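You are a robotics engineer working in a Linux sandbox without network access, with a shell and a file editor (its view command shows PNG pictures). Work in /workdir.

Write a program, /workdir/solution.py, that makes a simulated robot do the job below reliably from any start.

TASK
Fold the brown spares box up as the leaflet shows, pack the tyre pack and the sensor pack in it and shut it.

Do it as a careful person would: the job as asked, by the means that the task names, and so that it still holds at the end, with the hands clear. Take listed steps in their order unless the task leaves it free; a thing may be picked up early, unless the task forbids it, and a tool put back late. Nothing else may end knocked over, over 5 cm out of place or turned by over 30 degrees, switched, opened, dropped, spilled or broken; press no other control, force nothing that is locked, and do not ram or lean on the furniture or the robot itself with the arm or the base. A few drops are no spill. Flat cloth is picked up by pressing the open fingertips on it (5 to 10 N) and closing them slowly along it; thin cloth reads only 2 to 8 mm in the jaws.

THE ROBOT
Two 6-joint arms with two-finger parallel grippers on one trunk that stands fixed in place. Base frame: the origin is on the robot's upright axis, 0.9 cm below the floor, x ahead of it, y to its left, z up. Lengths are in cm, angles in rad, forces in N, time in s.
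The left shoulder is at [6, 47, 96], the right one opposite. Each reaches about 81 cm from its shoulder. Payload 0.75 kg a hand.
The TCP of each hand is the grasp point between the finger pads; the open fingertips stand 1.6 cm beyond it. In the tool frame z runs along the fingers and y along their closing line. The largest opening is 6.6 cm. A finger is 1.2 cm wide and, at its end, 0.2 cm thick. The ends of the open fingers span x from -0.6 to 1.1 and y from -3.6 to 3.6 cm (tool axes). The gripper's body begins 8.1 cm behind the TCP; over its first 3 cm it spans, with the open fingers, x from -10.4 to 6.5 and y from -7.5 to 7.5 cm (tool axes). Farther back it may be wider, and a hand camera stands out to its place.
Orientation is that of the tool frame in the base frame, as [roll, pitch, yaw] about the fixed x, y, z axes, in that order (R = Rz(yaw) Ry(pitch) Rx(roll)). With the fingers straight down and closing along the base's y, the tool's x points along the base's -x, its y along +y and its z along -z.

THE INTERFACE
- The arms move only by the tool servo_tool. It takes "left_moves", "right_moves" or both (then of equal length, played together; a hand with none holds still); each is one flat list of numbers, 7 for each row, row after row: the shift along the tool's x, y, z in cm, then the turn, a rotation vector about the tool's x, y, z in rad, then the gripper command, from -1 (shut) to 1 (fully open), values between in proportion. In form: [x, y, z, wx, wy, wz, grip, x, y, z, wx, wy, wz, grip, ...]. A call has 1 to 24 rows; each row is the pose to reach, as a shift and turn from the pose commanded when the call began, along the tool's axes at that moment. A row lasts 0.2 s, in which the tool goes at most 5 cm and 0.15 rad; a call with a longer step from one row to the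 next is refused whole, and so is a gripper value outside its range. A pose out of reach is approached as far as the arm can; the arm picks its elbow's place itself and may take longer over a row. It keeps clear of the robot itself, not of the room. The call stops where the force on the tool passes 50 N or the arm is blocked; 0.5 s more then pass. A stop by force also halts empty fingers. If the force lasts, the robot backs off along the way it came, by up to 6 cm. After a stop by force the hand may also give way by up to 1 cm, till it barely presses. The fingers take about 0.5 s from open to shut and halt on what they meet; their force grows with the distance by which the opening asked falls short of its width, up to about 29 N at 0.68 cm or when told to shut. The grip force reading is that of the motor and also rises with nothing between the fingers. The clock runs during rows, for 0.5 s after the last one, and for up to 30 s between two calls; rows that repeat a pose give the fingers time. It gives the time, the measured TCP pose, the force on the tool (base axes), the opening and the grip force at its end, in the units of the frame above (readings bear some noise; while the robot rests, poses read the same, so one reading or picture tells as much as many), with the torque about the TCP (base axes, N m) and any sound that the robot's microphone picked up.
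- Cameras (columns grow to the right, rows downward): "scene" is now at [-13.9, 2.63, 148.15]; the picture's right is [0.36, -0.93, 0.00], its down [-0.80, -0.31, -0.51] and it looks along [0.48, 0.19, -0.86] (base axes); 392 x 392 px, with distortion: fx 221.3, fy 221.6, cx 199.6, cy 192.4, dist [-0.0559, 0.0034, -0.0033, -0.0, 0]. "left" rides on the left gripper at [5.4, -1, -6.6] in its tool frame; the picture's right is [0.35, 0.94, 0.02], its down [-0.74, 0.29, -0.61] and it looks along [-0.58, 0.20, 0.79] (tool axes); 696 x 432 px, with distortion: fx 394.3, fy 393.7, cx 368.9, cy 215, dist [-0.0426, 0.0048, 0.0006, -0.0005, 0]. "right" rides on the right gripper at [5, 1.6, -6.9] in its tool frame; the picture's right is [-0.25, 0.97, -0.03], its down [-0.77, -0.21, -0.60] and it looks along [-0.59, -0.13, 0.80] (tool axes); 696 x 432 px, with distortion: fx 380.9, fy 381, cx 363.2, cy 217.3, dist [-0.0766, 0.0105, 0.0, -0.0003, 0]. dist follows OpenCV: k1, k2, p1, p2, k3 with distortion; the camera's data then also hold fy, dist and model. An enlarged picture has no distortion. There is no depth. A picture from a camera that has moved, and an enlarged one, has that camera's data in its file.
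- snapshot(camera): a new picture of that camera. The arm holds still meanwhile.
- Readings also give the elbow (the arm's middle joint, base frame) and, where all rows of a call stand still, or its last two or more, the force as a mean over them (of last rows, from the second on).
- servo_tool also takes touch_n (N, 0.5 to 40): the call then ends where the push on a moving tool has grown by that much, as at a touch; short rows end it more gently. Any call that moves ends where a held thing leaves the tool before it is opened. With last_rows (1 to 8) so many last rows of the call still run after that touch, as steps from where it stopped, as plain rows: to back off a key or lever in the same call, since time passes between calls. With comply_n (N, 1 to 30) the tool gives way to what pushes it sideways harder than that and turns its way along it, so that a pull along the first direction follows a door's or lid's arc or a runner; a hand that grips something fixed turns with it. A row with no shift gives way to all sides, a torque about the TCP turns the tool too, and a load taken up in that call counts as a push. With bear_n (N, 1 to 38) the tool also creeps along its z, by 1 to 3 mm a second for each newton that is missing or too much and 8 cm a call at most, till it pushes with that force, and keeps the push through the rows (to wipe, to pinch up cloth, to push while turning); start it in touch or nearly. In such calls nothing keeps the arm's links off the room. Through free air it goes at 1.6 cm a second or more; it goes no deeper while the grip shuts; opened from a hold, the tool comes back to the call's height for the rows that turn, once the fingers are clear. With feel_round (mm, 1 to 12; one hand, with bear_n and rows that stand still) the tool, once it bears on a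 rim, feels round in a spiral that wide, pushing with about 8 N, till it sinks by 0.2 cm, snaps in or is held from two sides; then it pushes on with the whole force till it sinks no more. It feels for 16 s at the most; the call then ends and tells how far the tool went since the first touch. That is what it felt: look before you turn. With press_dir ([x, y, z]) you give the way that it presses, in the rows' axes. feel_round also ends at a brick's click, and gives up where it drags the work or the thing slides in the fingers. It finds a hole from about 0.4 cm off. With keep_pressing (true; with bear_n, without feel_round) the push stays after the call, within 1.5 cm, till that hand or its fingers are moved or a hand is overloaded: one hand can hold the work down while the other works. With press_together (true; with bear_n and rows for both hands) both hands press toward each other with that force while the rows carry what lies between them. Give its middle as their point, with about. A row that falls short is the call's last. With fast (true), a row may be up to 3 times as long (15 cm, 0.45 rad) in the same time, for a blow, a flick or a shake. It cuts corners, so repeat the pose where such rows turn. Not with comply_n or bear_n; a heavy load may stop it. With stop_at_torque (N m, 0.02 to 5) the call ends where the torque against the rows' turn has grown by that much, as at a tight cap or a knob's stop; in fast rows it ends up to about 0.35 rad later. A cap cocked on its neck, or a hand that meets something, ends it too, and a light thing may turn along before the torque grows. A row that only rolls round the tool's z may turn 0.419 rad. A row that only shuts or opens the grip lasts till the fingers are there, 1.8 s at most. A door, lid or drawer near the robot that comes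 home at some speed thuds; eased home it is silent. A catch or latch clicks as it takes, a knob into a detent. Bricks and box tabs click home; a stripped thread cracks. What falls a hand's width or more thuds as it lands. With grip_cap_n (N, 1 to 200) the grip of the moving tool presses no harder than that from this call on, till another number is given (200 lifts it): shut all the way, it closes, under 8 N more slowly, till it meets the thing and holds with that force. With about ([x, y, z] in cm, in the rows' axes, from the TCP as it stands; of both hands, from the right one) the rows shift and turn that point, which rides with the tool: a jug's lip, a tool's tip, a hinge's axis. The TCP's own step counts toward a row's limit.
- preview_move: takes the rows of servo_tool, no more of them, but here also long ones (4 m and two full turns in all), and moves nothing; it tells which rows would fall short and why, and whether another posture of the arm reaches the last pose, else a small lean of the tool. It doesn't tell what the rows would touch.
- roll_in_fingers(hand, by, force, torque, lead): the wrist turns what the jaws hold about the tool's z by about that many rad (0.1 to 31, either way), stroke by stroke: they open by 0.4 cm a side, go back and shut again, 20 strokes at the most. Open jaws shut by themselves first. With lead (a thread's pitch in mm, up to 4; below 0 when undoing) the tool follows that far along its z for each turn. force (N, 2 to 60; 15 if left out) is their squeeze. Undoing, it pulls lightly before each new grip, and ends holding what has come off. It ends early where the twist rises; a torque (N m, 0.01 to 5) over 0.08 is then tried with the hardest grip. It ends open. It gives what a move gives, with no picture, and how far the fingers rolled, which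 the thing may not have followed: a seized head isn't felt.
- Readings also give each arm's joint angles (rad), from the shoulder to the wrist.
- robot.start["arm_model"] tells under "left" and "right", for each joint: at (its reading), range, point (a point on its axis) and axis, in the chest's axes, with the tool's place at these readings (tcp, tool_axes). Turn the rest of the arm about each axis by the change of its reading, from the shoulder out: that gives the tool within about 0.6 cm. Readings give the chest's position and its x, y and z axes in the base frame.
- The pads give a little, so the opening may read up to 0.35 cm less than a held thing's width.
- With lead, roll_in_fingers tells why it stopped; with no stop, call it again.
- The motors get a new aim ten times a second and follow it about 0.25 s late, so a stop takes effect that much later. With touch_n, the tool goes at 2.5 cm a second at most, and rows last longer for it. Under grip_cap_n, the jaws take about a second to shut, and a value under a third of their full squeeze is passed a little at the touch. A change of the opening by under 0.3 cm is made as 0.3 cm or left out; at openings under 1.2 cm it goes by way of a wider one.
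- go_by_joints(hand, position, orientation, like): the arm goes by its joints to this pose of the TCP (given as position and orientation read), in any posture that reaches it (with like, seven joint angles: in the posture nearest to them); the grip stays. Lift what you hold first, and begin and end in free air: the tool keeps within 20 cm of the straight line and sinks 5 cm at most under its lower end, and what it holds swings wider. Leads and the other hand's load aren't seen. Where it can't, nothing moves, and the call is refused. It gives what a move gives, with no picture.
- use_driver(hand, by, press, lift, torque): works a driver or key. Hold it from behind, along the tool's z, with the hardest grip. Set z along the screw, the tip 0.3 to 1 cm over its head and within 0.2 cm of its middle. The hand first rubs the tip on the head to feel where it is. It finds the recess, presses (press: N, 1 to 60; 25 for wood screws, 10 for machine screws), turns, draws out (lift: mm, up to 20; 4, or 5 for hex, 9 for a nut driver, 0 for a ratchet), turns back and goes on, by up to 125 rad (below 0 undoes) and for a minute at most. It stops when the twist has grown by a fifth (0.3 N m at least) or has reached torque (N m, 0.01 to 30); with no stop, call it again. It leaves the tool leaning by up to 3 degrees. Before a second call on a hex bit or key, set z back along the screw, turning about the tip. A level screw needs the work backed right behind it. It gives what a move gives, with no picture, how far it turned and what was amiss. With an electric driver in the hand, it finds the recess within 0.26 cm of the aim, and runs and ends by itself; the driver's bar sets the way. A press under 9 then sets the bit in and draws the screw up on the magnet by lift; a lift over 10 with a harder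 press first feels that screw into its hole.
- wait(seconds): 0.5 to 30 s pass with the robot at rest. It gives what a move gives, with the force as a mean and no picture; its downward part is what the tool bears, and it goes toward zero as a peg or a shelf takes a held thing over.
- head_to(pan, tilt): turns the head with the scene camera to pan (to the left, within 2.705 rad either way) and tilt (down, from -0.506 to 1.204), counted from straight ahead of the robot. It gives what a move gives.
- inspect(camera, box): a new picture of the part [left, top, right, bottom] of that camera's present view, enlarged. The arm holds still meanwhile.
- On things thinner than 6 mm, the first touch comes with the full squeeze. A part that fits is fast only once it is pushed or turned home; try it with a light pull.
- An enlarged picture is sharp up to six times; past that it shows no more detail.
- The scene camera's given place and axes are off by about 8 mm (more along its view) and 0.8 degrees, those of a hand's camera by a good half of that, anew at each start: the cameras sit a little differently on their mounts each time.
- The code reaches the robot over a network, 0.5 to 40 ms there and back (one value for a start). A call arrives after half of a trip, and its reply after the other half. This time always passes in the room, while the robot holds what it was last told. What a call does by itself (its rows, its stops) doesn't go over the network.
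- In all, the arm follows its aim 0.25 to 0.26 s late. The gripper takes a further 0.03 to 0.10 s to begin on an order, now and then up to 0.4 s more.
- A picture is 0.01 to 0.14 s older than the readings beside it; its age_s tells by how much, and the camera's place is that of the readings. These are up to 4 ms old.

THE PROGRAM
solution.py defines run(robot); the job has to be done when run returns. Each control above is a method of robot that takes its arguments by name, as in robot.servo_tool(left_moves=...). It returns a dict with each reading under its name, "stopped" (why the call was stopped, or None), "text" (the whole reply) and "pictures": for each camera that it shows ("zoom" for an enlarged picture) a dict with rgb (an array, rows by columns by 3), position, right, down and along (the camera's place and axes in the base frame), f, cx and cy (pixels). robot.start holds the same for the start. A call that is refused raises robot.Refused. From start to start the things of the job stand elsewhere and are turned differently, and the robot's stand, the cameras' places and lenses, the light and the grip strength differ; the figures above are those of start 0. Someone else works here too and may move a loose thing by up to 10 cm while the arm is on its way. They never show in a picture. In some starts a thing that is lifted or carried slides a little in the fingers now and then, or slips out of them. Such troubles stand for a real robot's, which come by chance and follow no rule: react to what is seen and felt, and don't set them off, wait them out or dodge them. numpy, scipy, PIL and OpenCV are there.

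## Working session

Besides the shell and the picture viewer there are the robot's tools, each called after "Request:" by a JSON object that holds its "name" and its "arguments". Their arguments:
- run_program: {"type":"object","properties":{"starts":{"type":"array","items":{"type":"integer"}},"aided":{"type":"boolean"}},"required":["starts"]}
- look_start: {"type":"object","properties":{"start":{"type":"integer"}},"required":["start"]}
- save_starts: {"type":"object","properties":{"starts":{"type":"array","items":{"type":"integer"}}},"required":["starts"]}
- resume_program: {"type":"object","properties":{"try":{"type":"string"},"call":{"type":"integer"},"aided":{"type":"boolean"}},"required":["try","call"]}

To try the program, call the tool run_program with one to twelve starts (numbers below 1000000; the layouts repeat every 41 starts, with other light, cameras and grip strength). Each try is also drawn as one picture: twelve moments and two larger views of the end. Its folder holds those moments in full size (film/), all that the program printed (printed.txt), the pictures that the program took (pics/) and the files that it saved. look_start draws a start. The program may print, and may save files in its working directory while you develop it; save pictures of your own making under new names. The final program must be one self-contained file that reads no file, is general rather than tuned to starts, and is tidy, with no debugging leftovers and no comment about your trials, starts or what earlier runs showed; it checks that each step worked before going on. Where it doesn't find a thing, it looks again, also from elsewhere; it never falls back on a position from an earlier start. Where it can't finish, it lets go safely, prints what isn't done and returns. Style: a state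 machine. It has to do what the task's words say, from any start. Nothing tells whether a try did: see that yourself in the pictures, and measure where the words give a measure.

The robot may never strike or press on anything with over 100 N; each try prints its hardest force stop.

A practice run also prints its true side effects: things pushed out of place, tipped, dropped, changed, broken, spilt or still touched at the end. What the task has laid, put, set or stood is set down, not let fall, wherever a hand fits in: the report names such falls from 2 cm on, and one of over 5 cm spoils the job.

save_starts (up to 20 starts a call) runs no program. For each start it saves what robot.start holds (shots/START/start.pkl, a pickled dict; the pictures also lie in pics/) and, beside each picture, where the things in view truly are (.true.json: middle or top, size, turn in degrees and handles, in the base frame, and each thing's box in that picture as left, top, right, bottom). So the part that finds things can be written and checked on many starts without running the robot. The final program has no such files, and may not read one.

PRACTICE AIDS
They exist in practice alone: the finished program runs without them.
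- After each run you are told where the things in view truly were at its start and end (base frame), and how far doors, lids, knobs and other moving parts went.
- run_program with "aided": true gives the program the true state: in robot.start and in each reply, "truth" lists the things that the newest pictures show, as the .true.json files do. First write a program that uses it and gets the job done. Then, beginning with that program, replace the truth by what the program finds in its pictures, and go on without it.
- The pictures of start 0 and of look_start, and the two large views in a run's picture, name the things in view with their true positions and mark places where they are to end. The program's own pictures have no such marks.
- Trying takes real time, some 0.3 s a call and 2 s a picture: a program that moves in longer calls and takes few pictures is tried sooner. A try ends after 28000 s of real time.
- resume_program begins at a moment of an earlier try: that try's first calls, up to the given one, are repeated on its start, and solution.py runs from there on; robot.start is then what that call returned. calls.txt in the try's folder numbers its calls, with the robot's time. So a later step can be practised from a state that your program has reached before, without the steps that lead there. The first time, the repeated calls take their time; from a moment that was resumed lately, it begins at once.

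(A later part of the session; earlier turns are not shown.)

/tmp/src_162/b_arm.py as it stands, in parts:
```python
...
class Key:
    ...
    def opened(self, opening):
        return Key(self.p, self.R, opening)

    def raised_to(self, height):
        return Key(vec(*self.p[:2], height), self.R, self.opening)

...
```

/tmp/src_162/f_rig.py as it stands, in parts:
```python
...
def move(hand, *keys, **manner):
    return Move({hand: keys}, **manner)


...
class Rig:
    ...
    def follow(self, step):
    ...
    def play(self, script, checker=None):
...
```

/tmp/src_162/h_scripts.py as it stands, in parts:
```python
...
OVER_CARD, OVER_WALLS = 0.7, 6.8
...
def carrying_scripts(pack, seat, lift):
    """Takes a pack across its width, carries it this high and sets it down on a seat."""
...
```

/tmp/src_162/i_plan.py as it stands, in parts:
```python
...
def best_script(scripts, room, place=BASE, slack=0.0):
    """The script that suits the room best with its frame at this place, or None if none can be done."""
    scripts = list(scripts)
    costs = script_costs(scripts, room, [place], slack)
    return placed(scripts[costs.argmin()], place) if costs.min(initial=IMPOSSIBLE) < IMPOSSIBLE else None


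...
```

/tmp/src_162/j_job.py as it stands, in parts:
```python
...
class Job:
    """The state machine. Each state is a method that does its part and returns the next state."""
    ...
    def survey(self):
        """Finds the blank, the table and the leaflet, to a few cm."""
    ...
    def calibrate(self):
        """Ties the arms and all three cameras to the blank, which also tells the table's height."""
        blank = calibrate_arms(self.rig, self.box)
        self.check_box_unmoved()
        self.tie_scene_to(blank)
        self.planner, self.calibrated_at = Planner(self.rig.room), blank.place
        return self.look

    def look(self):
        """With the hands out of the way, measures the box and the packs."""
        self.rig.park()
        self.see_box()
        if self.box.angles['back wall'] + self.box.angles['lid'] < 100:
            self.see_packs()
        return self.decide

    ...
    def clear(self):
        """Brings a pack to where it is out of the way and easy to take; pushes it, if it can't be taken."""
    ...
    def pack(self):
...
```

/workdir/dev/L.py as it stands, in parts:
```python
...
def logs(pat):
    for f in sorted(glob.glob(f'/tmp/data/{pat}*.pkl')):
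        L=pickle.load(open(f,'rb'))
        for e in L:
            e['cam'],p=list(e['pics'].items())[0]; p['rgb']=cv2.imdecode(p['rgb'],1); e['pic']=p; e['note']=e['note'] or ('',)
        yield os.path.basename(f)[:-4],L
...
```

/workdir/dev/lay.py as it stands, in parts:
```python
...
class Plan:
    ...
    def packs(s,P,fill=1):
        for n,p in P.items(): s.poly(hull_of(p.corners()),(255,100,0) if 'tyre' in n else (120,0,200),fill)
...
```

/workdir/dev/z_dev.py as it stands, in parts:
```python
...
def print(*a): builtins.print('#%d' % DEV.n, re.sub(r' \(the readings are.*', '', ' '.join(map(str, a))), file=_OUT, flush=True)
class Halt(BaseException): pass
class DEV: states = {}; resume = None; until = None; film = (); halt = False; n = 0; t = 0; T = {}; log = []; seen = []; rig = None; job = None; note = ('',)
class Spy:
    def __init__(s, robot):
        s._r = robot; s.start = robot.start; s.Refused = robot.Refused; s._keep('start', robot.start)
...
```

```bash
cd /workdir && cat src/j_job.py
```

```text
# ---------------------------------------------------------------- the job

@dataclass
class Creasing:
    """How far and how long a kind of crease is overfolded, to rest between `least` and `aim`."""
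    least: float
    aim: float
    top: float
    dwell: float

    def learn(self, rest):
        wanted = self.top + np.clip((self.aim - rest) / 0.7, -12, 16)
        self.top = min(wanted, 168)
        self.dwell = min(self.dwell + 2 * (wanted - self.top), 30)


SIDES = [f'{side} side' for side in ACROSS]
FRONT_EARS = [f'{side} front ear' for side in ACROSS]
BACK_EARS = [f'{side} back ear' for side in ACROSS]
WINGS = [f'{side} wing' for side in ACROSS]
MOST_TRIES = {'survey': 3, 'calibrate': 6, 'look': 90, 'decide': 120, 'clear': 14, 'shift': 24, 'pack': 8,
              'lid': 14, 'lock': 10, 'recover': 14}
MOST_TRIES_PER_FOLD = 6
FAILED_FITS = (ValueError, IndexError, cv2.error)
RAISED_LID = 14
SAGGING_SIDE = 75
SETTLING = 3
LONGEST_TOW = 19.0
SPRUNG_OPEN = {'front wall': 36, 'wall top': 62, 'inner wall': 30}
HEAD_TILT = 0.98


class Job:
    """The state machine. Each state is a method that does its part and returns the next state."""

    def __init__(self, robot):
        self.rig = Rig(robot)
        self.pan = self.box = self.planner = self.calibrated_at = None
        self.goal = self.work_area = self.later_area = self.fold_name = self.pack_name = self.taken_at = None
        self.packs, self.expected, self.tries = {}, {}, Counter()
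        self.setbacks, self.folds_tried, self.doubted_place = 0, [], BASE
        self.wall_worn = self.locked = False
        self.creasing = {'side': Creasing(82, 87, 150, 12), 'front ear': Creasing(76, 85, 146, 6),
                         'back ear': Creasing(87, 93, 154, 20), 'wing': Creasing(88, 98, 156, 8),
                         'flap': Creasing(44, 55, 116, 0.5)}

    def run(self):
        state = self.survey
        while state:
            try:
                self.count_try(state.__name__)
                state = state()
            except (Trouble, *FAILED_FITS) as trouble:
                print(f'{state.__name__}: {trouble}')
                state = self.recover
            except GiveUp as reason:
                state = self.give_up(reason)

    def count_try(self, state):
        name = self.fold_name if state == 'fold' else state
        self.tries[name] += 1
        if self.tries[name] > MOST_TRIES.get(name, MOST_TRIES_PER_FOLD):
            raise GiveUp(f'"{name}" was tried too often')

    # -- what is known

    def is_rolled(self):
        angles = self.box.angles
        return angles['front wall'] > 78 and angles['wall top'] + angles['inner wall'] > 155

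    def flap_stands(self):
        return self.tries['flap'] > 0 and self.box.angles['flap'] > 30

    def is_folded(self, name):
        angles, panel = self.box.angles, name.removesuffix(' lift')
        if self.is_rolled() and panel in (*SIDES, *FRONT_EARS, 'front wall', 'front', 'roll'):
            return True
        if panel in SIDES and any(angles[ear] > 30 for ear in carried_by(panel)[1:]):
            return True
        if name.endswith('trim'):
            return (angles[name.removesuffix(' trim')] > SAGGING_SIDE or self.tries[name] >= 2
                    or self.is_folded('front wall lift'))
        if name == 'back wall lift' and self.flap_stands():
            return angles['back wall'] + angles['lid'] > 30
        if name == 'front wall lift' and angles['wall top'] + angles['inner wall'] > 38:
            return True
        if panel != name and panel in WINGS:
            comes_with_side = angles[panel.replace('wing', 'side')] < 12
            return comes_with_side or angles[panel] > (20 if self.tries[panel] else 5)
        if panel != name:
            return angles[panel] > 12
        if name in BACK_EARS and not self.is_folded('lock'):
            return angles[name] > 60
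        if self.creasing_of(name):
            settled = name in (*BACK_EARS, *WINGS) and self.tries['back wall lift'] > 0
            return angles[name] >= (self.creasing_of(name).least - SETTLING * settled
                                    - 2 * max(self.tries[name] - 2, 0))
        return {'lid': True,
                'front': angles['front wall'] > 9 and angles['wall top'] + angles['inner wall'] > 38,
                'roll': False,
                'lock': self.locked and self.is_rolled(),
                'back wall': angles['back wall'] > 42 - 4 * self.tries[name],
                'shut': angles['back wall'] > 80 and angles['back wall'] + angles['lid'] > 176}[name]

    def creasing_of(self, name):
        return self.creasing.get(name.removeprefix('near ').removeprefix('far '))

    def folds_left(self):
        folds = [name for name in FOLDS if not self.is_folded(name)]
        lid_is_low = self.box.angles['back wall'] + self.box.angles['lid'] < RAISED_LID
        needs_lid = lid_is_low and folds[0].endswith('lift') and not self.flap_stands()
        return ['lid', *folds] if needs_lid else folds

    def repeats(self):
        """How often in a row the next fold has just been tried."""
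        return len(list(itertools.takewhile(self.fold_name.__eq__, reversed(self.folds_tried))))

    def fold_scripts(self):
        name, creasing = self.fold_name, self.creasing_of(self.fold_name)
        manner = dict(top=creasing.top, dwell=creasing.dwell) if creasing else {}
        if name in ('lid', 'lock'):
            manner = dict(repeats=self.repeats())
        if name == 'roll':
            manner = dict(worn=self.wall_worn)
        return list(FOLDS[name].scripts(self.box.angles, **manner))

    def is_packed(self, name):
        """Whether a pack lies in the tray, off the walls and, if it can be helped, in its own half."""
        if name not in self.packs:
            return False
        corners = self.box.place.local(self.packs[name].corners())[:, :2]
        in_own_half = (corners[:, 0] * np.sign(PACK_SEATS[name].p[0])).min() > -1
        return abs(corners).max() < HALF_BASE - 1 and (in_own_half or not self.is_free(self.packs[name]))

    def packs_outside(self):
        return {name: pack for name, pack in self.packs.items()
                if abs(self.box.place.local(pack.place.p)[:2]).max() > HALF_BASE}

    def is_in_the_way(self, pack):
        """A pack that can't be cleared away may be nudged by the card, but never to the table's edge."""
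        overlap = max(depth_inside(hull_of(self.box.rims()[0]), pack.corners()).max(), 0)
        nudge = min(np.interp(self.tries['clear'], (2, 5, 8, 10), (-1, 1.5, 3, 8)),
                    overlap + max(depth_inside(self.rig.room.table, pack.place.p) - 3, 0))
        return depth_inside(self.work_area, pack.corners()).max() > nudge

    def is_free(self, pack):
        """Whether the open fingers have room on both sides of a pack."""
        fingers, card = pack.place(np.outer((-0.5, 0.5), FULL_OPENING * EY)), self.box.rims()[0]
        raised = card[card[:, 2] > self.rig.room.height + CARD]
        return ((norm((raised[:, None] - fingers)[..., :2]) > 2.5).all()
                and all(depth_inside(hull_of(other.corners()), fingers).max() < -1.2
                        for other in self.packs.values() if other is not pack))

    # -- states

    def survey(self):
        """Finds the blank, the table and the leaflet, to a few cm."""
        rig, height = self.rig, PLATFORM_TOP - 9
        rig.park()
        self.pan = (0.1, 0.3, -0.05)[self.tries['survey'] - 1]
        rig.call('head_to', pan=self.pan, tilt=HEAD_TILT)
        blank = search_box(rig.look_around(), Box(Frame.level(42, 12, height, 0)), reach=32, swing=50)
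        self.tie_scene_to(fit_box(rig.overview, blank)[0])
        return self.calibrate

    def calibrate(self):
        """Ties the arms and all three cameras to the blank, which also tells the table's height."""
        blank = calibrate_arms(self.rig, self.box)
        self.check_box_unmoved()
        self.tie_scene_to(blank)
        self.planner, self.calibrated_at = Planner(self.rig.room), blank.place
        return self.look

    def look(self):
        """With the hands out of the way, measures the box and the packs."""
        self.rig.park()
        self.see_box()
        if self.box.angles['back wall'] + self.box.angles['lid'] < 100:
            self.see_packs()
        return self.decide

    def decide(self):
        folds = self.folds_left()
        if 'shut' not in folds:
            print('The box is folded, packed and shut.')
            return None
        self.fold_name, outside = folds[0], self.packs_outside()
        self.pack_name = next((name for name in PACK_SIZES if not self.is_packed(name)), None)
        if self.fold_name == 'shut' and self.pack_name:
            self.work_area = self.later_area = hull_of(self.box.rims()[0])
            return self.pack
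        needs = Needs(FOLDS[self.fold_name], self.fold_scripts(), self.box)
        plan = self.planner.plan(needs, folds[1:], self.box, self.setbacks, outside.values(),
                                 self.tries['clear'])
        self.goal = plan[0][1]
        self.work_area = area_for((needs, place) for place in way_between(self.box.place, self.goal, 5))
        self.later_area = area_for(plan[:-1] or plan)
        in_the_way = [name for name, pack in outside.items() if self.is_in_the_way(pack)]
        if in_the_way:
            self.pack_name = min(in_the_way, key=lambda name: outside[name].place.p[1])
            return self.clear
        if self.goal is not self.box.place:
            return self.shift
        strayed = self.box.place.distance(self.calibrated_at) > CALIBRATED_RANGE
        if strayed and self.box.is_flat() and self.tries['calibrate'] < MOST_TRIES['calibrate']:
            return self.calibrate
        return self.fold

    def clear(self):
        """Brings a pack to where it is out of the way and easy to take; pushes it, if it can't be taken."""
        pack = self.packs[self.pack_name]
        others = [other for other in self.packs_outside().values() if other is not pack]
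        clearing = Clearing(self.rig.room, self.box, pack, others, self.work_area, self.later_area)
        seats = clearing.seats_to_carry_to() if self.is_free(pack) else []
        choices = [*(list(carrying_scripts(pack, seat, OVER_CARD)) for seat in seats),
                   *(list(pack_push_scripts(pack, spot)) for spot in clearing.spots_to_push_to())]
        self.play_best(*(sparing(self.box, scripts) for scripts in choices[:12]), *choices)
        return self.look

    def shift(self):
        """Slides the box to where both arms can work on it."""
        box, goals = self.box, way_between(self.goal, self.box.place, 5)[:-1]
        self.setbacks += 1
        if self.is_rolled():
            ways = [tray_slide_scripts]
        elif box.angles['lid'] >= RAISED_LID:
            ways = [lid_slide_scripts, base_slide_scripts]
        elif box.is_flat() and self.setbacks % 4:
            ways = [towing_scripts, base_slide_scripts]
            goals = [goal for goal in goals if norm(goal.p - box.place.p) < LONGEST_TOW]
        else:
            ways = [base_slide_scripts]
        self.play_best(*(scripts(box, goal) for scripts in ways for goal in goals))
        return self.look

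    def fold(self):
        name, creasing, scripts = self.fold_name, self.creasing_of(self.fold_name), self.fold_scripts()
        presses_home = name == 'lock' and self.repeats() % 2 == 0
        if name == 'roll':
            self.rig.clicks, self.locked = 0, False
        self.folds_tried.append(name)
        self.expected = SPRUNG_OPEN if name == 'lock' else FOLDS[name].leaves
        self.play_best(scripts, place=self.box.place)
        if presses_home:
            self.locked = self.rig.clicks >= TABS or self.tries['lock'] >= 7
        self.look()
        if not self.box.is_flat():
            self.setbacks = 0
        if creasing and self.box.angles[name] > 0.6 * creasing.aim:
            creasing.learn(self.box.angles[name])
        return self.decide

    def pack(self):
        if self.pack_name not in self.packs:
            raise GiveUp(f'the {self.pack_name} is nowhere to be seen')
        pack, seat = self.packs[self.pack_name], self.box.place @ PACK_SEATS[self.pack_name]
        scripts = sparing(self.box, carrying_scripts(pack, seat, OVER_WALLS))
        script = self.is_free(pack) and best_script(scripts, self.rig.room)
        if not script:
            return self.clear
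        self.play(script)
        self.packs[self.pack_name] = replace(pack, place=seat)
        return self.look

    def recover(self):
        self.let_go()
        return self.look if self.planner else self.survey

    def give_up(self, reason):
        self.let_go()
        left = self.folds_left() + [name for name in PACK_SIZES if not self.is_packed(name)] \
            if self.planner else ['everything']
        print(f'Stopped, because {reason}. Not done: {", ".join(left)}.')

    # -- parts of the states

    def play(self, script):
        self.rig.play(script, self)
        self.taken_at = None

    def play_best(self, *choices, place=BASE):
        for scripts in choices:
            script = best_script(scripts, self.rig.room, place, slack_after(self.setbacks))
            if script:
                return self.play(script)
        self.setbacks += 1
        raise Trouble('the hands have no room for the next step')

    def let_go(self):
        """The lower hand leaves last, so that it strips off any card that clings to the other."""
        with suppress(Trouble):
            self.put_pack_back()
        for hand in sorted(SIDE, key=lambda hand: -self.rig.tips(hand).p[2]):
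            if self.planner and not self.rig.is_parked(hand):
                with suppress(Trouble):
                    self.rig.back_off(hand)
        with suppress(Trouble):
            self.rig.park()

    def holds_pack(self):
        return abs(self.rig.tips('right').opening - self.packs[self.pack_name].size[1]) < 1

    def put_pack_back(self):
        """Sets a pack that is still in the fingers down where it was taken."""
        rig, taken_at, self.taken_at = self.rig, self.taken_at, None
        if taken_at:
            rig.call('wait', seconds=1.5)
            if self.holds_pack():
                way = [key.raised_to(rig.room.height + OVER_WALLS + 1).opened(0)
                       for key in (rig.start_afresh('right'), taken_at)]
                rig.follow(move('right', *way, taken_at, grip=PACK_GRIP))

    def tie_scene_to(self, blank):
        """Corrects the scene camera so that it shows the flat blank at this place."""
        rig = self.rig
        picture = rig.look_at(blank.rims()[0], 5)
        given = picture.camera
        locate_camera(picture, blank)
        rig.scene_error @= given.inverse() @ picture.camera
        rig.card_colours['scene'] = card_colour(picture, blank)
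        table_seen = [rig.room.table] if self.planner else []
        self.box, rig.room = blank, find_room(rig.look_around(), blank, *table_seen)

    def see_box(self):
        """Finds the box by the panels that the last work left alone, then measures its creases."""
        rig, box, agreement = self.rig, self.box, 0
        doubtful = {carried for name in self.expected for carried in carried_by(name)}
        sure = [name for name in PANELS if name not in doubtful]

        def look_at(box):
            picture = rig.look_at(np.r_[box.rims()[0], box.folded(self.expected).rims()[0]], 3)
            rig.room.cover_leaflet(picture)
            return picture

        picture, likely = look_at(box), box.folded(self.expected)
        with suppress(Trouble):
            likely, agreement = fit_box(picture, likely, sure)
        if agreement < 0.7:
            likely = search_box(rig.look_around(), likely, 40, 50, sure)
            picture = look_at(box.at(likely.place))
            likely = fit_box(picture, search_box(picture, likely, 4, 4, sure), sure)[0]
        box = fit_creases(picture, rig.card_colours['scene'], box.at(likely.place), self.expected)
        box, agreement = fit_box(picture, box)
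        if agreement < 0.5:
            raise Trouble('the box does not look as expected')
        self.box, self.expected = box, {}

    def see_packs(self):
        """Looks for each pack where it was, then all over the table, then with the head turned."""
        rig = self.rig
        for name in PACK_SIZES:
            last = self.packs.pop(name, None)
            pack = last and self.pack_near(name, last.place.p) or self.pack_in_view(name)
            if pack is None:
                for aside in (-0.6, 0.6, 0):
                    rig.call('head_to', pan=self.pan + aside, tilt=HEAD_TILT)
                    rig.look_around()
                    pack = pack or self.pack_in_view(name, 60 * aside)
            if pack:
                self.packs[name] = pack

    def pack_in_view(self, name, middle=-18):
        room, tried = self.rig.room, []
        picture = self.rig.look_at(vec(44, middle, room.height)[None], 30)
        cover_raised_card(picture, self.box)
        for strength in COLOUR_STRENGTHS:
            for patch in pack_patches(picture, name, self.rig.card_colours['scene'], strength):
                spot = picture.on_level(patch, room.height + 1).mean(0)
                if depth_inside(room.table, spot) > -10 and all(norm(spot - other) > 3 for other in tried):
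                    tried.append(spot)
                    pack = self.pack_near(name, spot)
                    if pack:
                        return pack

    def pack_near(self, name, spot, centred=False):
        picture, room = self.rig.look_at(spot[None], 11), self.rig.room
        cover_raised_card(picture, self.box)
        fits = [fit_pack(picture, patch, name, room.height) for strength in COLOUR_STRENGTHS
                for patch in pack_patches(picture, name, self.rig.card_colours['scene'], strength)[:1]]
        misfit, pack = min(fits, key=lambda fit: fit[0], default=(np.inf, None))
        if misfit < 3 and room.off_leaflet(pack.place.p) > 0:
            centred = centred or norm(pack.place.p - spot) < 4
            return pack if centred else self.pack_near(name, pack.place.p, centred=True)

    # -- checks within scripts

    def check_box_unmoved(self):
        picture = self.rig.look_at(self.box.rims()[0], 3)
        self.rig.cover_arms(picture)
        box, agreement = fit_box(picture, self.box)
        if agreement < 0.45 or box.place.distance(self.box.place) > 1.1:
            raise Trouble('the box has moved')

    def check_pack_unmoved(self):
        """By the hand's camera; a place that the head's camera has confirmed since a doubt is trusted."""
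        picture, pack = self.rig.look_from('right')[0], self.packs[self.pack_name]
        outline = hull_of(picture.project(pack.corners()))
        scale = norm(pack.place.p - picture.camera.p) / picture.focal[0]
        depths = [scale * depth_inside(outline, patch) for patch in
                  pack_patches(picture, self.pack_name, self.rig.card_colours['right'], COLOUR_STRENGTHS[1])]
        depths = [depth for depth in depths if depth.max() > 0]
        agrees = depths and np.percentile(np.concatenate(depths), 10) > -0.8
        if not agrees and norm(pack.place.p - self.doubted_place.p) > 0.5:
            self.doubted_place = pack.place
            raise Trouble(f'the {self.pack_name} has moved')

    def check_pack_held(self):
        if not self.holds_pack():
            raise Trouble(f'the {self.pack_name} is not in the fingers')
        self.taken_at = self.rig.arms['right'].key

    def note_wall_worn(self):
        self.wall_worn = True

    def check_wall_held(self):
        if not 0.4 < self.rig.tips('right').opening < 1.5:
            self.expected = SPRUNG_OPEN
            raise Trouble('the front wall is not in the fingers')


def run(robot):
    Job(robot).run()
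```

```bash
cd /workdir && cat dev/why.py | head -80; ls dev; ls /tmp/data | tail -30; sed -n 668,680p runs/162_start70/calls.txt | cut -c1-400
```

```text
import sys; sys.path.insert(0,'/workdir/dev')
from lay import *
def why(script,room,place,lim=2):
    o={}
    for h in SIDE:
        K=[k.placed(place) for k in keys_of(script,h)]
        if not K: continue
        t,R=stacked(K); hull=t[:,None]+HAND_HULL@np.swapaxes(R,-1,-2); j,sp=solve_arm(h,t,R)
        c=dict(plat=(off_platform(hull)-.3).min(1),leaf=np.minimum(room.off_leaflet(hull).min(1)-1,room.off_leaflet(t)-2),reach=sp-.6,elbow=25*(2.7-j[:,2]),wrist=15*(j[:,4]-.1))
        L=[25*(np.minimum(q-JOINT_LOW,JOINT_HIGH-q)-.08) for q in (j,with_wrist_flipped(j))]; L=max(L,key=np.min); c['lim%d'%L.min(0).argmin()]=L.min(1)
        for n,v in c.items():
            if v.min()<lim: o['%s.%s@%d/%d'%(h[0],n,v.argmin(),len(K))]=round(float(v.min()),1)
    return o
def fits(pl,name,place):
    card=place(pl.usual_needs[name].card); r=place(np.array(list(itertools.product((-8, 8), (-14, 28), (0,)))))
    d=dict(cleaf=pl.room.off_leaflet(card).min()-1,cplat=2*(card[:,0].min()-PLATFORM_EDGE)-1,table=depth_inside(pl.room.table,r).min()+3)
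    return {k:round(float(v),1) for k,v in d.items() if v<2}
def explain(pl,name,place):
    m=[script_margin(s,pl.room,[place])[0] for s in pl.usual_needs[name].scripts]; k=int(np.argmax(m))
    return '%-15s at %.1f %.0f %.0f #%d %s %s'%(name,*place.p[:2],place.yaw,k,why(pl.usual_needs[name].scripts[k],pl.room,place),fits(pl,name,place))
L.py
a0.py
a1.py
a2.py
a3.py
a4.py
a5.py
a6.py
c1.py
ca.py
cv.py
e1.py
e2.py
e3.py
ed.py
f
fit0.py
lay.py
leaf.py
lib0.py
lib1.py
lib2.py
lint.py
mirror.py
mk
o
o2
p1.py
p2.py
pat
pk.py
plat.pkl
pp.py
q
r.py
r_full.py
rooms.pkl
rs
s1.py
s2.py
s3.py
s4.py
s5.py
s6.py
sim.py
st.py
t1.py
t2.py
t3.py
t4.py
t5.py
u.py
v.py
why.py
wt.py
x1.py
x2.py
x3.py
x4.py
x5.py
x6.py
x7.py
x8.py
z
z_dev.py
161_start174.pkl
161_start174.st
161_start59.pkl
161_start59.st
161_start69.pkl
161_start69.st
161_start70.pkl
161_start70.st
161_start84.pkl
161_start84.st
162_start111.pkl
162_start111.st
162_start125.pkl
162_start125.st
162_start151.pkl
162_start151.st
162_start152.pkl
162_start152.st
162_start193.pkl
162_start193.st
162_start219.pkl
162_start219.st
162_start61.pkl
162_start61.st
162_start62.pkl
162_start62.st
162_start70.pkl
162_start70.st
162_start84.pkl
162_start84.st
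668 1260.4 s go_by_joints
669 1261.7 s servo_tool
670 1261.8 s snapshot
671 1263.3 s servo_tool
672 1266.9 s servo_tool
673 1268.0 s servo_tool
674 1270.8 s servo_tool
675 1272.5 s servo_tool
676 1275.2 s servo_tool
677 1277.0 s go_by_joints
678 1277.0 s inspect
679 1278.8 s inspect
680 1279.0 s inspect
```

```bash
cd /workdir && cat dev/mk dev/rs dev/o dev/z; cat dev/x2.py | head -150
```

```text
#!/bin/bash
# mk: final program; mk dev [extra files]: with the development wrapper
cd /workdir; cat src/[a-y]_*.py > solution.py
if [ "$1" = dev ]; then shift; cd dev; cat z_dev.py "$@" >> ../solution.py; fi
python3 -c "compile(open('/workdir/solution.py').read(),'s','exec')"
#!/usr/bin/env python3
# rs run call 'python settings' [extra files]: a dev build that goes on from a saved state (run '-' for none)
import sys,glob,pickle,subprocess
run,call,code,*extra=sys.argv[1:]
subprocess.run(['/workdir/dev/mk','dev',*extra])
with open('/workdir/solution.py','a') as f:
    if run!='-':
        d=glob.glob(f'/workdir/runs/{run}*')[0]; g=glob.glob(f'/tmp/data/{run}*.st') or [d+'/states.pkl']; S=pickle.load(open(g[0],'rb'))
        f.write(f'\nDEV.resume={S[int(call)]!r}\nDEV.n={call}\n'); print(d)
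    f.write('\n'+code+'\n')
#!/bin/bash
# o [n] [lines]: print out.txt of the last n runs, and keep their logs in /tmp/data
mkdir -p /tmp/data
for r in $(ls -d /workdir/runs/* | tail -${1:-1}); do b=$(basename $r); echo "== $b"; [ -f $r/log.pkl ] && mv $r/log.pkl /tmp/data/$b.pkl; [ -f $r/states.pkl ] && mv $r/states.pkl /tmp/data/$b.st; cut -c1-220 $r/out.txt | head -${2:-70}; done
#!/usr/bin/env python3
# z glob: one-line summaries of dev runs
import re,sys,glob
for d in sorted(glob.glob('/workdir/runs/'+sys.argv[1]+'*')):
    o=[]
    for l in open(d+'/out.txt'):
        l=l.strip()
        if '>' in l:
            s=l.split('> ')[-1]
            s=re.sub(r'shift.*','sh',s); s=re.sub(r'(clear|pack) (.).*',lambda m:m[1][0]+m[2],s)
            s=''.join(w[0] for w in s.split()) if ' ' in s else s
            o.append(s)
        elif 'MSG' in l: o.append('!'+re.sub(r'.*heard: |[\[\]\' ]','',l)[:40])
        elif not re.search(r' (cal|leaflet) ',l): o.append('{'+l[:110]+'}')
    print(d.split('/')[-1],' '.join(o))

def _more(s,r):
    DEV.note=('extra',); b=s.box
    for n in DEV.ex:
        if tname(n) not in DEV.seen and 'ear' not in n or n==s.fold_name: s.rig.look_at(b.frames[n](PANELS[n].outline),5)
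_wrap(Job,'see_box',before=lambda s:setattr(DEV,'ex',list(s.expected)),after=_more)
```

```bash
cd /workdir && cat dev/z_dev.py; grep -n "def logs" -A12 dev/*.py | head -40; grep -n "def state" -A25 dev/lay.py | head -60
```

```text
# ======== development wrapper ========
import builtins, pickle, time, traceback
np.set_printoptions(precision=2, suppress=True, linewidth=170)
_OUT = open('out.txt', 'w')
def print(*a): builtins.print('#%d' % DEV.n, re.sub(r' \(the readings are.*', '', ' '.join(map(str, a))), file=_OUT, flush=True)
class Halt(BaseException): pass
class DEV: states = {}; resume = None; until = None; film = (); halt = False; n = 0; t = 0; T = {}; log = []; seen = []; rig = None; job = None; note = ('',)
class Spy:
    def __init__(s, robot):
        s._r = robot; s.start = robot.start; s.Refused = robot.Refused; s._keep('start', robot.start)
    def _keep(s, name, r):
        DEV.t = r.get('t', DEV.t)
        for t in r.get('truth', []): DEV.T[t['name']] = t
        DEV.seen = [t['name'] for t in r.get('truth', [])]
        x = [l for l in r['text'].split('\n') if l and not l.startswith(('t:', 'left_', 'right_', 'chest', 'head', 'truth', 'left joints', 'right joints'))]
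        x = [l for l in x if 'held thing' not in l and not l.startswith(('stops so far', 'stopped in'))]
        if x and not r['pictures']: print('  MSG', str(x)[:200])
        if r['pictures'] and name != 'start':
            pics = {}
            for c, p in r['pictures'].items():
                pics[c] = dict(p); pics[c]['rgb'] = cv2.imencode('.png', np.asarray(p['rgb'], np.uint8))[1]
            rig = DEV.rig; job = DEV.job
            DEV.log.append(dict(n=DEV.n, pics=pics, T=dict(DEV.T), seen=DEV.seen, note=DEV.note,
                readings={k: v for k, v in rig.readings.items() if k not in ('pictures', 'truth', 'arm_model')},
                se2=(rig.scene_error.p, rig.scene_error.R), cc=dict(rig.card_colours), cal={h: (a.zero_errors, a.camera_error) for h, a in rig.arms.items()},
                box=job and job.box and (job.box.place.p, job.box.place.yaw, dict(job.box.angles))))
    def __getattr__(s, name):
        def f(**k):
            DEV.n += 1
            try: r = getattr(s._r, name)(**k)
            except s.Refused:
                if 'like' in k: print('refused', k['hand'], DEV.rig.arms[k['hand']].read_joints, np.delete(k['like'], 2))
                raise
            s._keep(name, r); return r
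        return f
_init = Rig.__init__
def _i(s, robot): DEV.rig = s; _init(s, robot)
Rig.__init__ = _i
def true_place():
    t = DEV.T['brown spares box']; c = vec(*t['centre'][:2]); a = []
    for n, (u, v) in (('lid flap', (0, 30.2)), ('left lid wing', (-8.2, 22.08)), ('right lid wing', (8.2, 22.08)), ('lid', (0, 13.95))):
        x = DEV.T.get('brown spares box ' + n)
        if x and x['name'] in DEV.seen and abs(x['pivot'][2] - t['centre'][2]) < .3: a.append((bearing(vec(*x['pivot'][:2]) - c) - bearing((u, v)), v * v))
    yaw = np.average([x[0] for x in a], weights=[x[1] for x in a]) if a else t['yaw']
    return Frame.level(*c, (t['centre'][2] + sum(t['foot_top_z'])) / 3 - .15, float(np.clip(yaw, t['yaw'] - .5, t['yaw'] + .5)))
SHORT = {'near side': 'nS', 'far side': 'fS', 'near back ear': 'nB', 'far back ear': 'fB', 'near front ear': 'nF', 'far front ear': 'fF', 'front wall': 'FW', 'wall top': 'WT', 'inner wall': 'IW', 'near wing': 'nW', 'far wing': 'fW', 'flap': 'FL', 'back wall': 'BW', 'lid': 'LID'}
def tname(n): return 'brown spares box ' + n.replace('near', 'left').replace('far', 'right').replace('wing', 'lid wing').replace('flap', 'lid flap')
def true_angles(): return {n: DEV.T[tname(n)]['now'] for n in SHORT if tname(n) in DEV.T}
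_run = globals().get('run')
def run(robot):
    t0 = time.time()
    try: (globals().get('main') or _run)(Spy(robot))
    except Halt: pass
    except Exception: print(traceback.format_exc(limit=-4)[-900:])
    print('sim %.0f real %.0f cpu %.0f' % (DEV.t, time.time() - t0, time.process_time()))
    pickle.dump(DEV.log, open('log.pkl', 'wb')); pickle.dump(DEV.states, open('states.pkl', 'wb'))

def _wrap(cls, name, before=None, after=None):
    f = getattr(cls, name)
    def g(s, *a, **k):
        if before: before(s)
        r = f(s, *a, **k)
        if after: after(s, r)
        return r
    g.__name__ = name; setattr(cls, name, g)
DEV.last = {}; DEV.off = None; DEV.place = None
def _cal(s, r):
    if s.planner and DEV.T:
        DEV.off = s.box.place @ true_place().inverse(); print('cal', true_place().change_to(s.box.place)[[0, 1, 2, 5]])
    if s.planner: print('leaflet', s.rig.room.leaflet.p[:2].round(), round(s.rig.room.leaflet.yaw))
def _dec(s, r):
    T = true_angles() if DEV.T else {}; o = []
    for n, k in SHORT.items():
        a = s.box.angles[n]; t = T.get(n, a); l = DEV.last.get(n, (0, 0))
        if abs(a - l[0]) > 4 or abs(t - l[1]) > 4: DEV.last[n] = (a, t); o.append('%s=%.0f' % (k, a) + ('(%.0f)' % t if abs(a - t) > 3.5 else ''))
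    p = s.box.place
    if DEV.place is None or p.distance(DEV.place) > .5: o.append('at %.1f %.1f %.0f' % (*p.p[:2], p.yaw))
    DEV.place = p
    if DEV.off:
        e = (DEV.off @ true_place()).change_to(p)[[0, 1, 5]]
        if abs(e[:2]).max() > .35 or abs(e[2]) > 1: o.append('ERR%s' % e)
    nm = r and r.__name__
    print(*o, '>', {'fold': s.fold_name, 'shift': s.goal and 'shift %.0f %.0f %.0f' % (*s.goal.p[:2], s.goal.yaw)}.get(nm) or '%s %s' % (nm, s.pack_name in s.packs and (s.pack_name[0] + str(s.packs[s.pack_name].place.p[:2].round()))))
_wrap(Job, '__init__', after=lambda s, r: setattr(DEV, 'job', s))
_wrap(Job, 'calibrate', after=_cal); _wrap(Job, 'decide', after=_dec)
for _n in ('survey', 'calibrate', 'see_box', 'see_packs', 'check_box_unmoved', 'check_pack_unmoved'):
    _wrap(Job, _n, before=lambda s, n=_n: setattr(DEV, 'note', (n, s.fold_name, s.pack_name, dict(s.expected))))


def _f(f): return f and (f.p, f.R)
def save_state(s):
    r = s.rig
    DEV.states[DEV.n] = pickle.dumps(dict(arms={h: (a.zero_errors, a.camera_error) for h, a in r.arms.items()}, se2=_f(r.scene_error), cc=r.card_colours, pan=s.pan,
        room=(r.room.height, r.room.table, _f(r.room.leaflet)), box=(_f(s.box.place), s.box.angles), clicks=r.clicks, locked=s.locked,
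        packs={n: (_f(p.place), p.size) for n, p in s.packs.items()}, tries=dict(s.tries), off=_f(DEV.off), T=DEV.T,
        creasing={n: vars(c) for n, c in s.creasing.items()}))
def load_state(s):
    d = pickle.loads(DEV.resume); r = s.rig; DEV.resume = None
    for h, a in r.arms.items(): a.zero_errors, a.camera_error = d['arms'][h]
    s.pan = d.get('pan', .15); r.card_colours = d.get('cc', dict(scene=(.31, -.35), left=(.25, -.35), right=(.1, -.35))); r.room = Room(*d['room'][:2], Frame(*d['room'][2])); s.box = Box(Frame(*d['box'][0]), d['box'][1])
    r.clicks = d['clicks']; s.locked = d['locked']; s.packs = {n: Pack(Frame(*f), z) for n, (f, z) in d['packs'].items()}
    DEV.off = d['off'] and Frame(*d['off']); DEV.T = {**d['T'], **DEV.T}
    c = r.look_around().camera; r.scene_error = Frame(*d['se2']) if 'se2' in d else c.inverse() @ Frame(*d['se']) @ c; r.overview.camera @= r.scene_error
    if getattr(DEV, 'keep', 0): s.tries.update(d['tries'])
    s.planner = Planner(r.room); s.calibrated_at = s.box.place
    return s.look
_survey = Job.survey
def survey(s): return load_state(s) if DEV.resume else _survey(s)
Job.survey = survey
def _until(s, r):
    if DEV.until and DEV.until(s): raise Halt
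_wrap(Job, 'decide', before=save_state, after=_until)
def shot(s, tag='', box=None):
    DEV.note = ('film', tag); j = DEV.job
    s.look_at(j.box.place(np.array(DEV.view or [[-12, -17, 0], [12, 14, 7]], float)), 0)
    T = true_angles(); o = []
    for n, k in SHORT.items():
        if n in T and abs(T[n] - DEV.shown.get(n, j.box.angles[n])) > 1.5: DEV.shown[n] = T[n]; o.append('%s=%.0f' % (k, T[n]))
    if DEV.off:
        e = j.box.place.change_to(DEV.off @ true_place())[[0, 1, 5]]
        if abs(e - DEV.shown.get('e', 0)).max() > .35: o.append('moved%s' % e.round(1)); DEV.shown['e'] = e
    for h, a in s.arms.items():
        if a.key and not s.is_parked(h) and h[0] in tag:
            o.append('%s d%s F%s' % (h[0], ((s.tips(h).p - a.key.p) @ j.box.place.R).round(1), (vec(*s.readings[h + '_force']) @ j.box.place.R).round().astype(int)) + (' w%.1f' % s.tips(h).opening) * (h == 'right'))
    print('   ', *o)
DEV.view = None; DEV.shown = {}; DEV.rows = 24
_follow = Rig.follow
def follow(s, step):
    global ROWS_PER_CALL
    on = DEV.job.planner and (DEV.state in DEV.film or DEV.state == 'fold' and DEV.job.fold_name in DEV.film)
    if not on: return _follow(s, step)
    ROWS_PER_CALL = DEV.rows; c = s.call
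    def call(name, **k):
        r = c(name, **k)
        if name == 'servo_tool' and (DEV.only is None or DEV.only in step.paths) and min(DEV.job.box.place.local(s.tips(h).p)[2] for h in step.paths) < DEV.below: shot(s, ''.join(h[0] for h in step.paths))
        return r
    s.call = call
    try: _follow(s, step)
    finally: del s.call; ROWS_PER_CALL = 24
Rig.follow = follow; DEV.only = None; DEV.below = 8
_ct = Job.count_try
def count_try(s, state):
    DEV.state = state; DEV.shown = {}
    if state == 'recover' and DEV.halt: shot(s.rig, 'lr'); raise Halt
    _ct(s, state)
Job.count_try = count_try
dev/L.py:19:def logs(pat):
dev/L.py-20-    for f in sorted(glob.glob(f'/tmp/data/{pat}*.pkl')):
dev/L.py-21-        L=pickle.load(open(f,'rb'))
dev/L.py-22-        for e in L:
dev/L.py-23-            e['cam'],p=list(e['pics'].items())[0]; p['rgb']=cv2.imdecode(p['rgb'],1); e['pic']=p; e['note']=e['note'] or ('',)
dev/L.py-24-        yield os.path.basename(f)[:-4],L
dev/L.py-25-class DEV: T={}; seen=[]
dev/L.py-26-_s=open('/workdir/dev/z_dev.py').read(); exec(_s[_s.index('def true_place'):_s.index('_run =')])
dev/L.py-27-def tp(e): DEV.T=e['T']; DEV.seen=e['seen']; return true_place()
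dev/L.py-28-def fake(e,cal=False):
dev/L.py-29-    r=dict(e['readings']); r['pictures']={e['cam']:e['pic']}
dev/L.py-30-    rig=Rig(types.SimpleNamespace(start=r,snapshot=lambda **k:r,Refused=KeyError))
dev/L.py-31-    if cal:
```

```bash
cd /workdir && ls runs/162_start70 runs/162_start70/film | head -40; cat runs/162_start70/printed.txt | head; tail -25 runs/162_start70/out.txt | cut -c1-200
```

```text
runs/162_start70:
calls.txt
film
film.png
out.txt
pics
printed.txt
solution.py

runs/162_start70/film:
00_0s.png
01_43s.png
02_83s.png
03_152s.png
04_236s.png
05_353s.png
06_468s.png
07_647s.png
08_784s.png
09_944s.png
10_1129s.png
11_1325s.png
#364 nS=82 nB=92 > far back ear
#380 fS=81 fB=91 > near front ear
#396 nF=87 > far front ear
#412 nS=78 fF=87(83) > shift 40 -6 6
#429 at 40.7 -7.1 1 > front wall lift
#447 FW=20 > shift 40 -6 6
#459 at 39.8 -6.1 6 > front
#478 fB=95(91) FW=25 WT=55 > roll
#505   MSG ['heard: click, click']
#512 nS=90 fS=87 nB=90 fF=84(90) FW=88 WT=80 IW=98 LID=30 > lock
#522 WT=110(91) IW=98(89) > far wing
#538 nB=87(77) fW=98 LID=8 at 39.9 -5.9 7 > shift 41 -8 0
#548 at 41.5 -7.6 -0 > near back ear
#566 nB=101(97) at 41.5 -7.0 -1 > near wing
#582 fB=100(91) nW=95 BW=-4 > lid
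#598 LID=36(32) > back wall lift
#615 nF=92 BW=25 LID=29 ERR[-0.06  0.09 -1.15] > flap
#636 WT=107(86) IW=94 FL=59 BW=14 at 41.8 -6.8 -3 > back wall
#654 BW=45 LID=33 > pack t[ 54. -24.]
#667 nF=96(90) fF=93(90) > pack s[ 62. -15.]
#672   MSG ['heard: crack']
#680 > shut
#702 The box is folded, packed and shut.
#702 nB=101(90) FL=89 BW=89 LID=92 at 41.7 -7.3 -3 > None False
#702 sim 1322 real 1579 cpu 166
```

```bash
cd /workdir && cat > /tmp/g.py <<'E'
import sys; sys.path.insert(0,'dev')
from why import *
for name,L in logs('162_start70'):
    for e in L:
        if 660<e['n']<682:
            t=e['T'].get('sensor pack'); r=e['readings']
            print(e['n'],e['cam'],{k:v for k,v in t.items() if k not in('name','box')}, r['right_position'], r['right_orientation'], r['right_width'], r['right_grasp_force'])
E
python3 /tmp/g.py
```

```text
665 zoom {'centre': [61.5, -15.7, 75.1], 'size': [6.8, 4.4, 1.8], 'yaw': 53.0, 'tilt': 0, 'foot_top_z': [74.2, 76.0]} [30.35, -49.4, 100.05] [3.081, -0.028, 3.107] 6.12 0.0
666 zoom {'centre': [61.5, -15.7, 75.1], 'size': [6.8, 4.4, 1.8], 'yaw': 53.0, 'tilt': 0, 'foot_top_z': [74.2, 76.0]} [30.35, -49.4, 100.05] [3.081, -0.028, 3.107] 6.12 0.0
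667 zoom {'centre': [61.5, -15.7, 75.1], 'size': [6.8, 4.4, 1.8], 'yaw': 53.0, 'tilt': 0, 'foot_top_z': [74.2, 76.0]} [30.35, -49.4, 100.05] [3.081, -0.028, 3.107] 6.12 0.0
670 right {'centre': [61.5, -15.7, 75.1], 'size': [6.8, 4.4, 1.8], 'yaw': 53.0, 'tilt': 0, 'foot_top_z': [74.2, 76.0]} [61.16, -16.13, 80.97] [3.068, 0.384, -2.253] 6.44 0.1
678 zoom {'centre': [44.6, -6.8, 75.4], 'size': [6.8, 4.4, 1.8], 'yaw': 87.0, 'tilt': 0, 'foot_top_z': [74.5, 76.3]} [30.4, -49.39, 100.07] [3.079, -0.031, 3.107] 5.19 0.1
679 zoom {'centre': [44.6, -6.8, 75.4], 'size': [6.8, 4.4, 1.8], 'yaw': 87.0, 'tilt': 0, 'foot_top_z': [74.5, 76.3]} [30.4, -49.39, 100.07] [3.079, -0.031, 3.107] 5.19 0.1
680 zoom {'centre': [44.6, -6.8, 75.4], 'size': [6.8, 4.4, 1.8], 'yaw': 87.0, 'tilt': 0, 'foot_top_z': [74.5, 76.3]} [30.4, -49.39, 100.07] [3.079, -0.031, 3.107] 5.19 0.1
```

```bash
cd /workdir && cat > dev/x9.py <<'E'

def main(robot):
    job = Job(robot); DEV.state = ''; job.tries['survey'] = 1
    job.survey(); job.calibrate(); job.look(); rig = job.rig
    heard = []
    note = rig.note
    def n2(r): note(r); heard.extend(re.findall('heard:.*', r['text']))
    rig.note = n2
    for name in ('sensor pack', 'tyre pack'):
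        job.pack_name = name; pack = job.packs[name]
        script = best_script(carrying_scripts(pack, pack.place, OVER_CARD), rig.room)
        if not script: print('no script'); continue
        rig.play(script[:4], job); key = rig.arms['right'].key
        o = []; heard.clear()
        static = (name == 'sensor pack') == DEV.static
        for cap in ([3, 4, 5, 6, 7, 8, 9, 10, 11, 12, 14, 16, 18, 20, 23, 26, 200] if static else [2, 3, 4, 5, 6, 6, 6, 7, 7.9, 8.1, 9, 10, 12, 14, 16, 18, 20, 23, 26, 200]):
            if not static: rig.follow(move('right', key, still_rows=2))
            t = DEV.t
            rig.follow(move('right', key.opened(0), still_rows=7, grip=cap))
            o.append('%g:%.1f/%.2f/%.1fs' % (cap, rig.readings['right_grasp_force'], rig.readings['right_width'], DEV.t - t))
            if heard: break
        print(name, 'static' if static else 'dynamic', *o, heard)
        rig.follow(move('right', key, key, key, key.raised_to(key.p[2] + 12)))
        job.look()
E
dev/rs - - "DEV.static=True" x9.py
```

```text
(no output)
```

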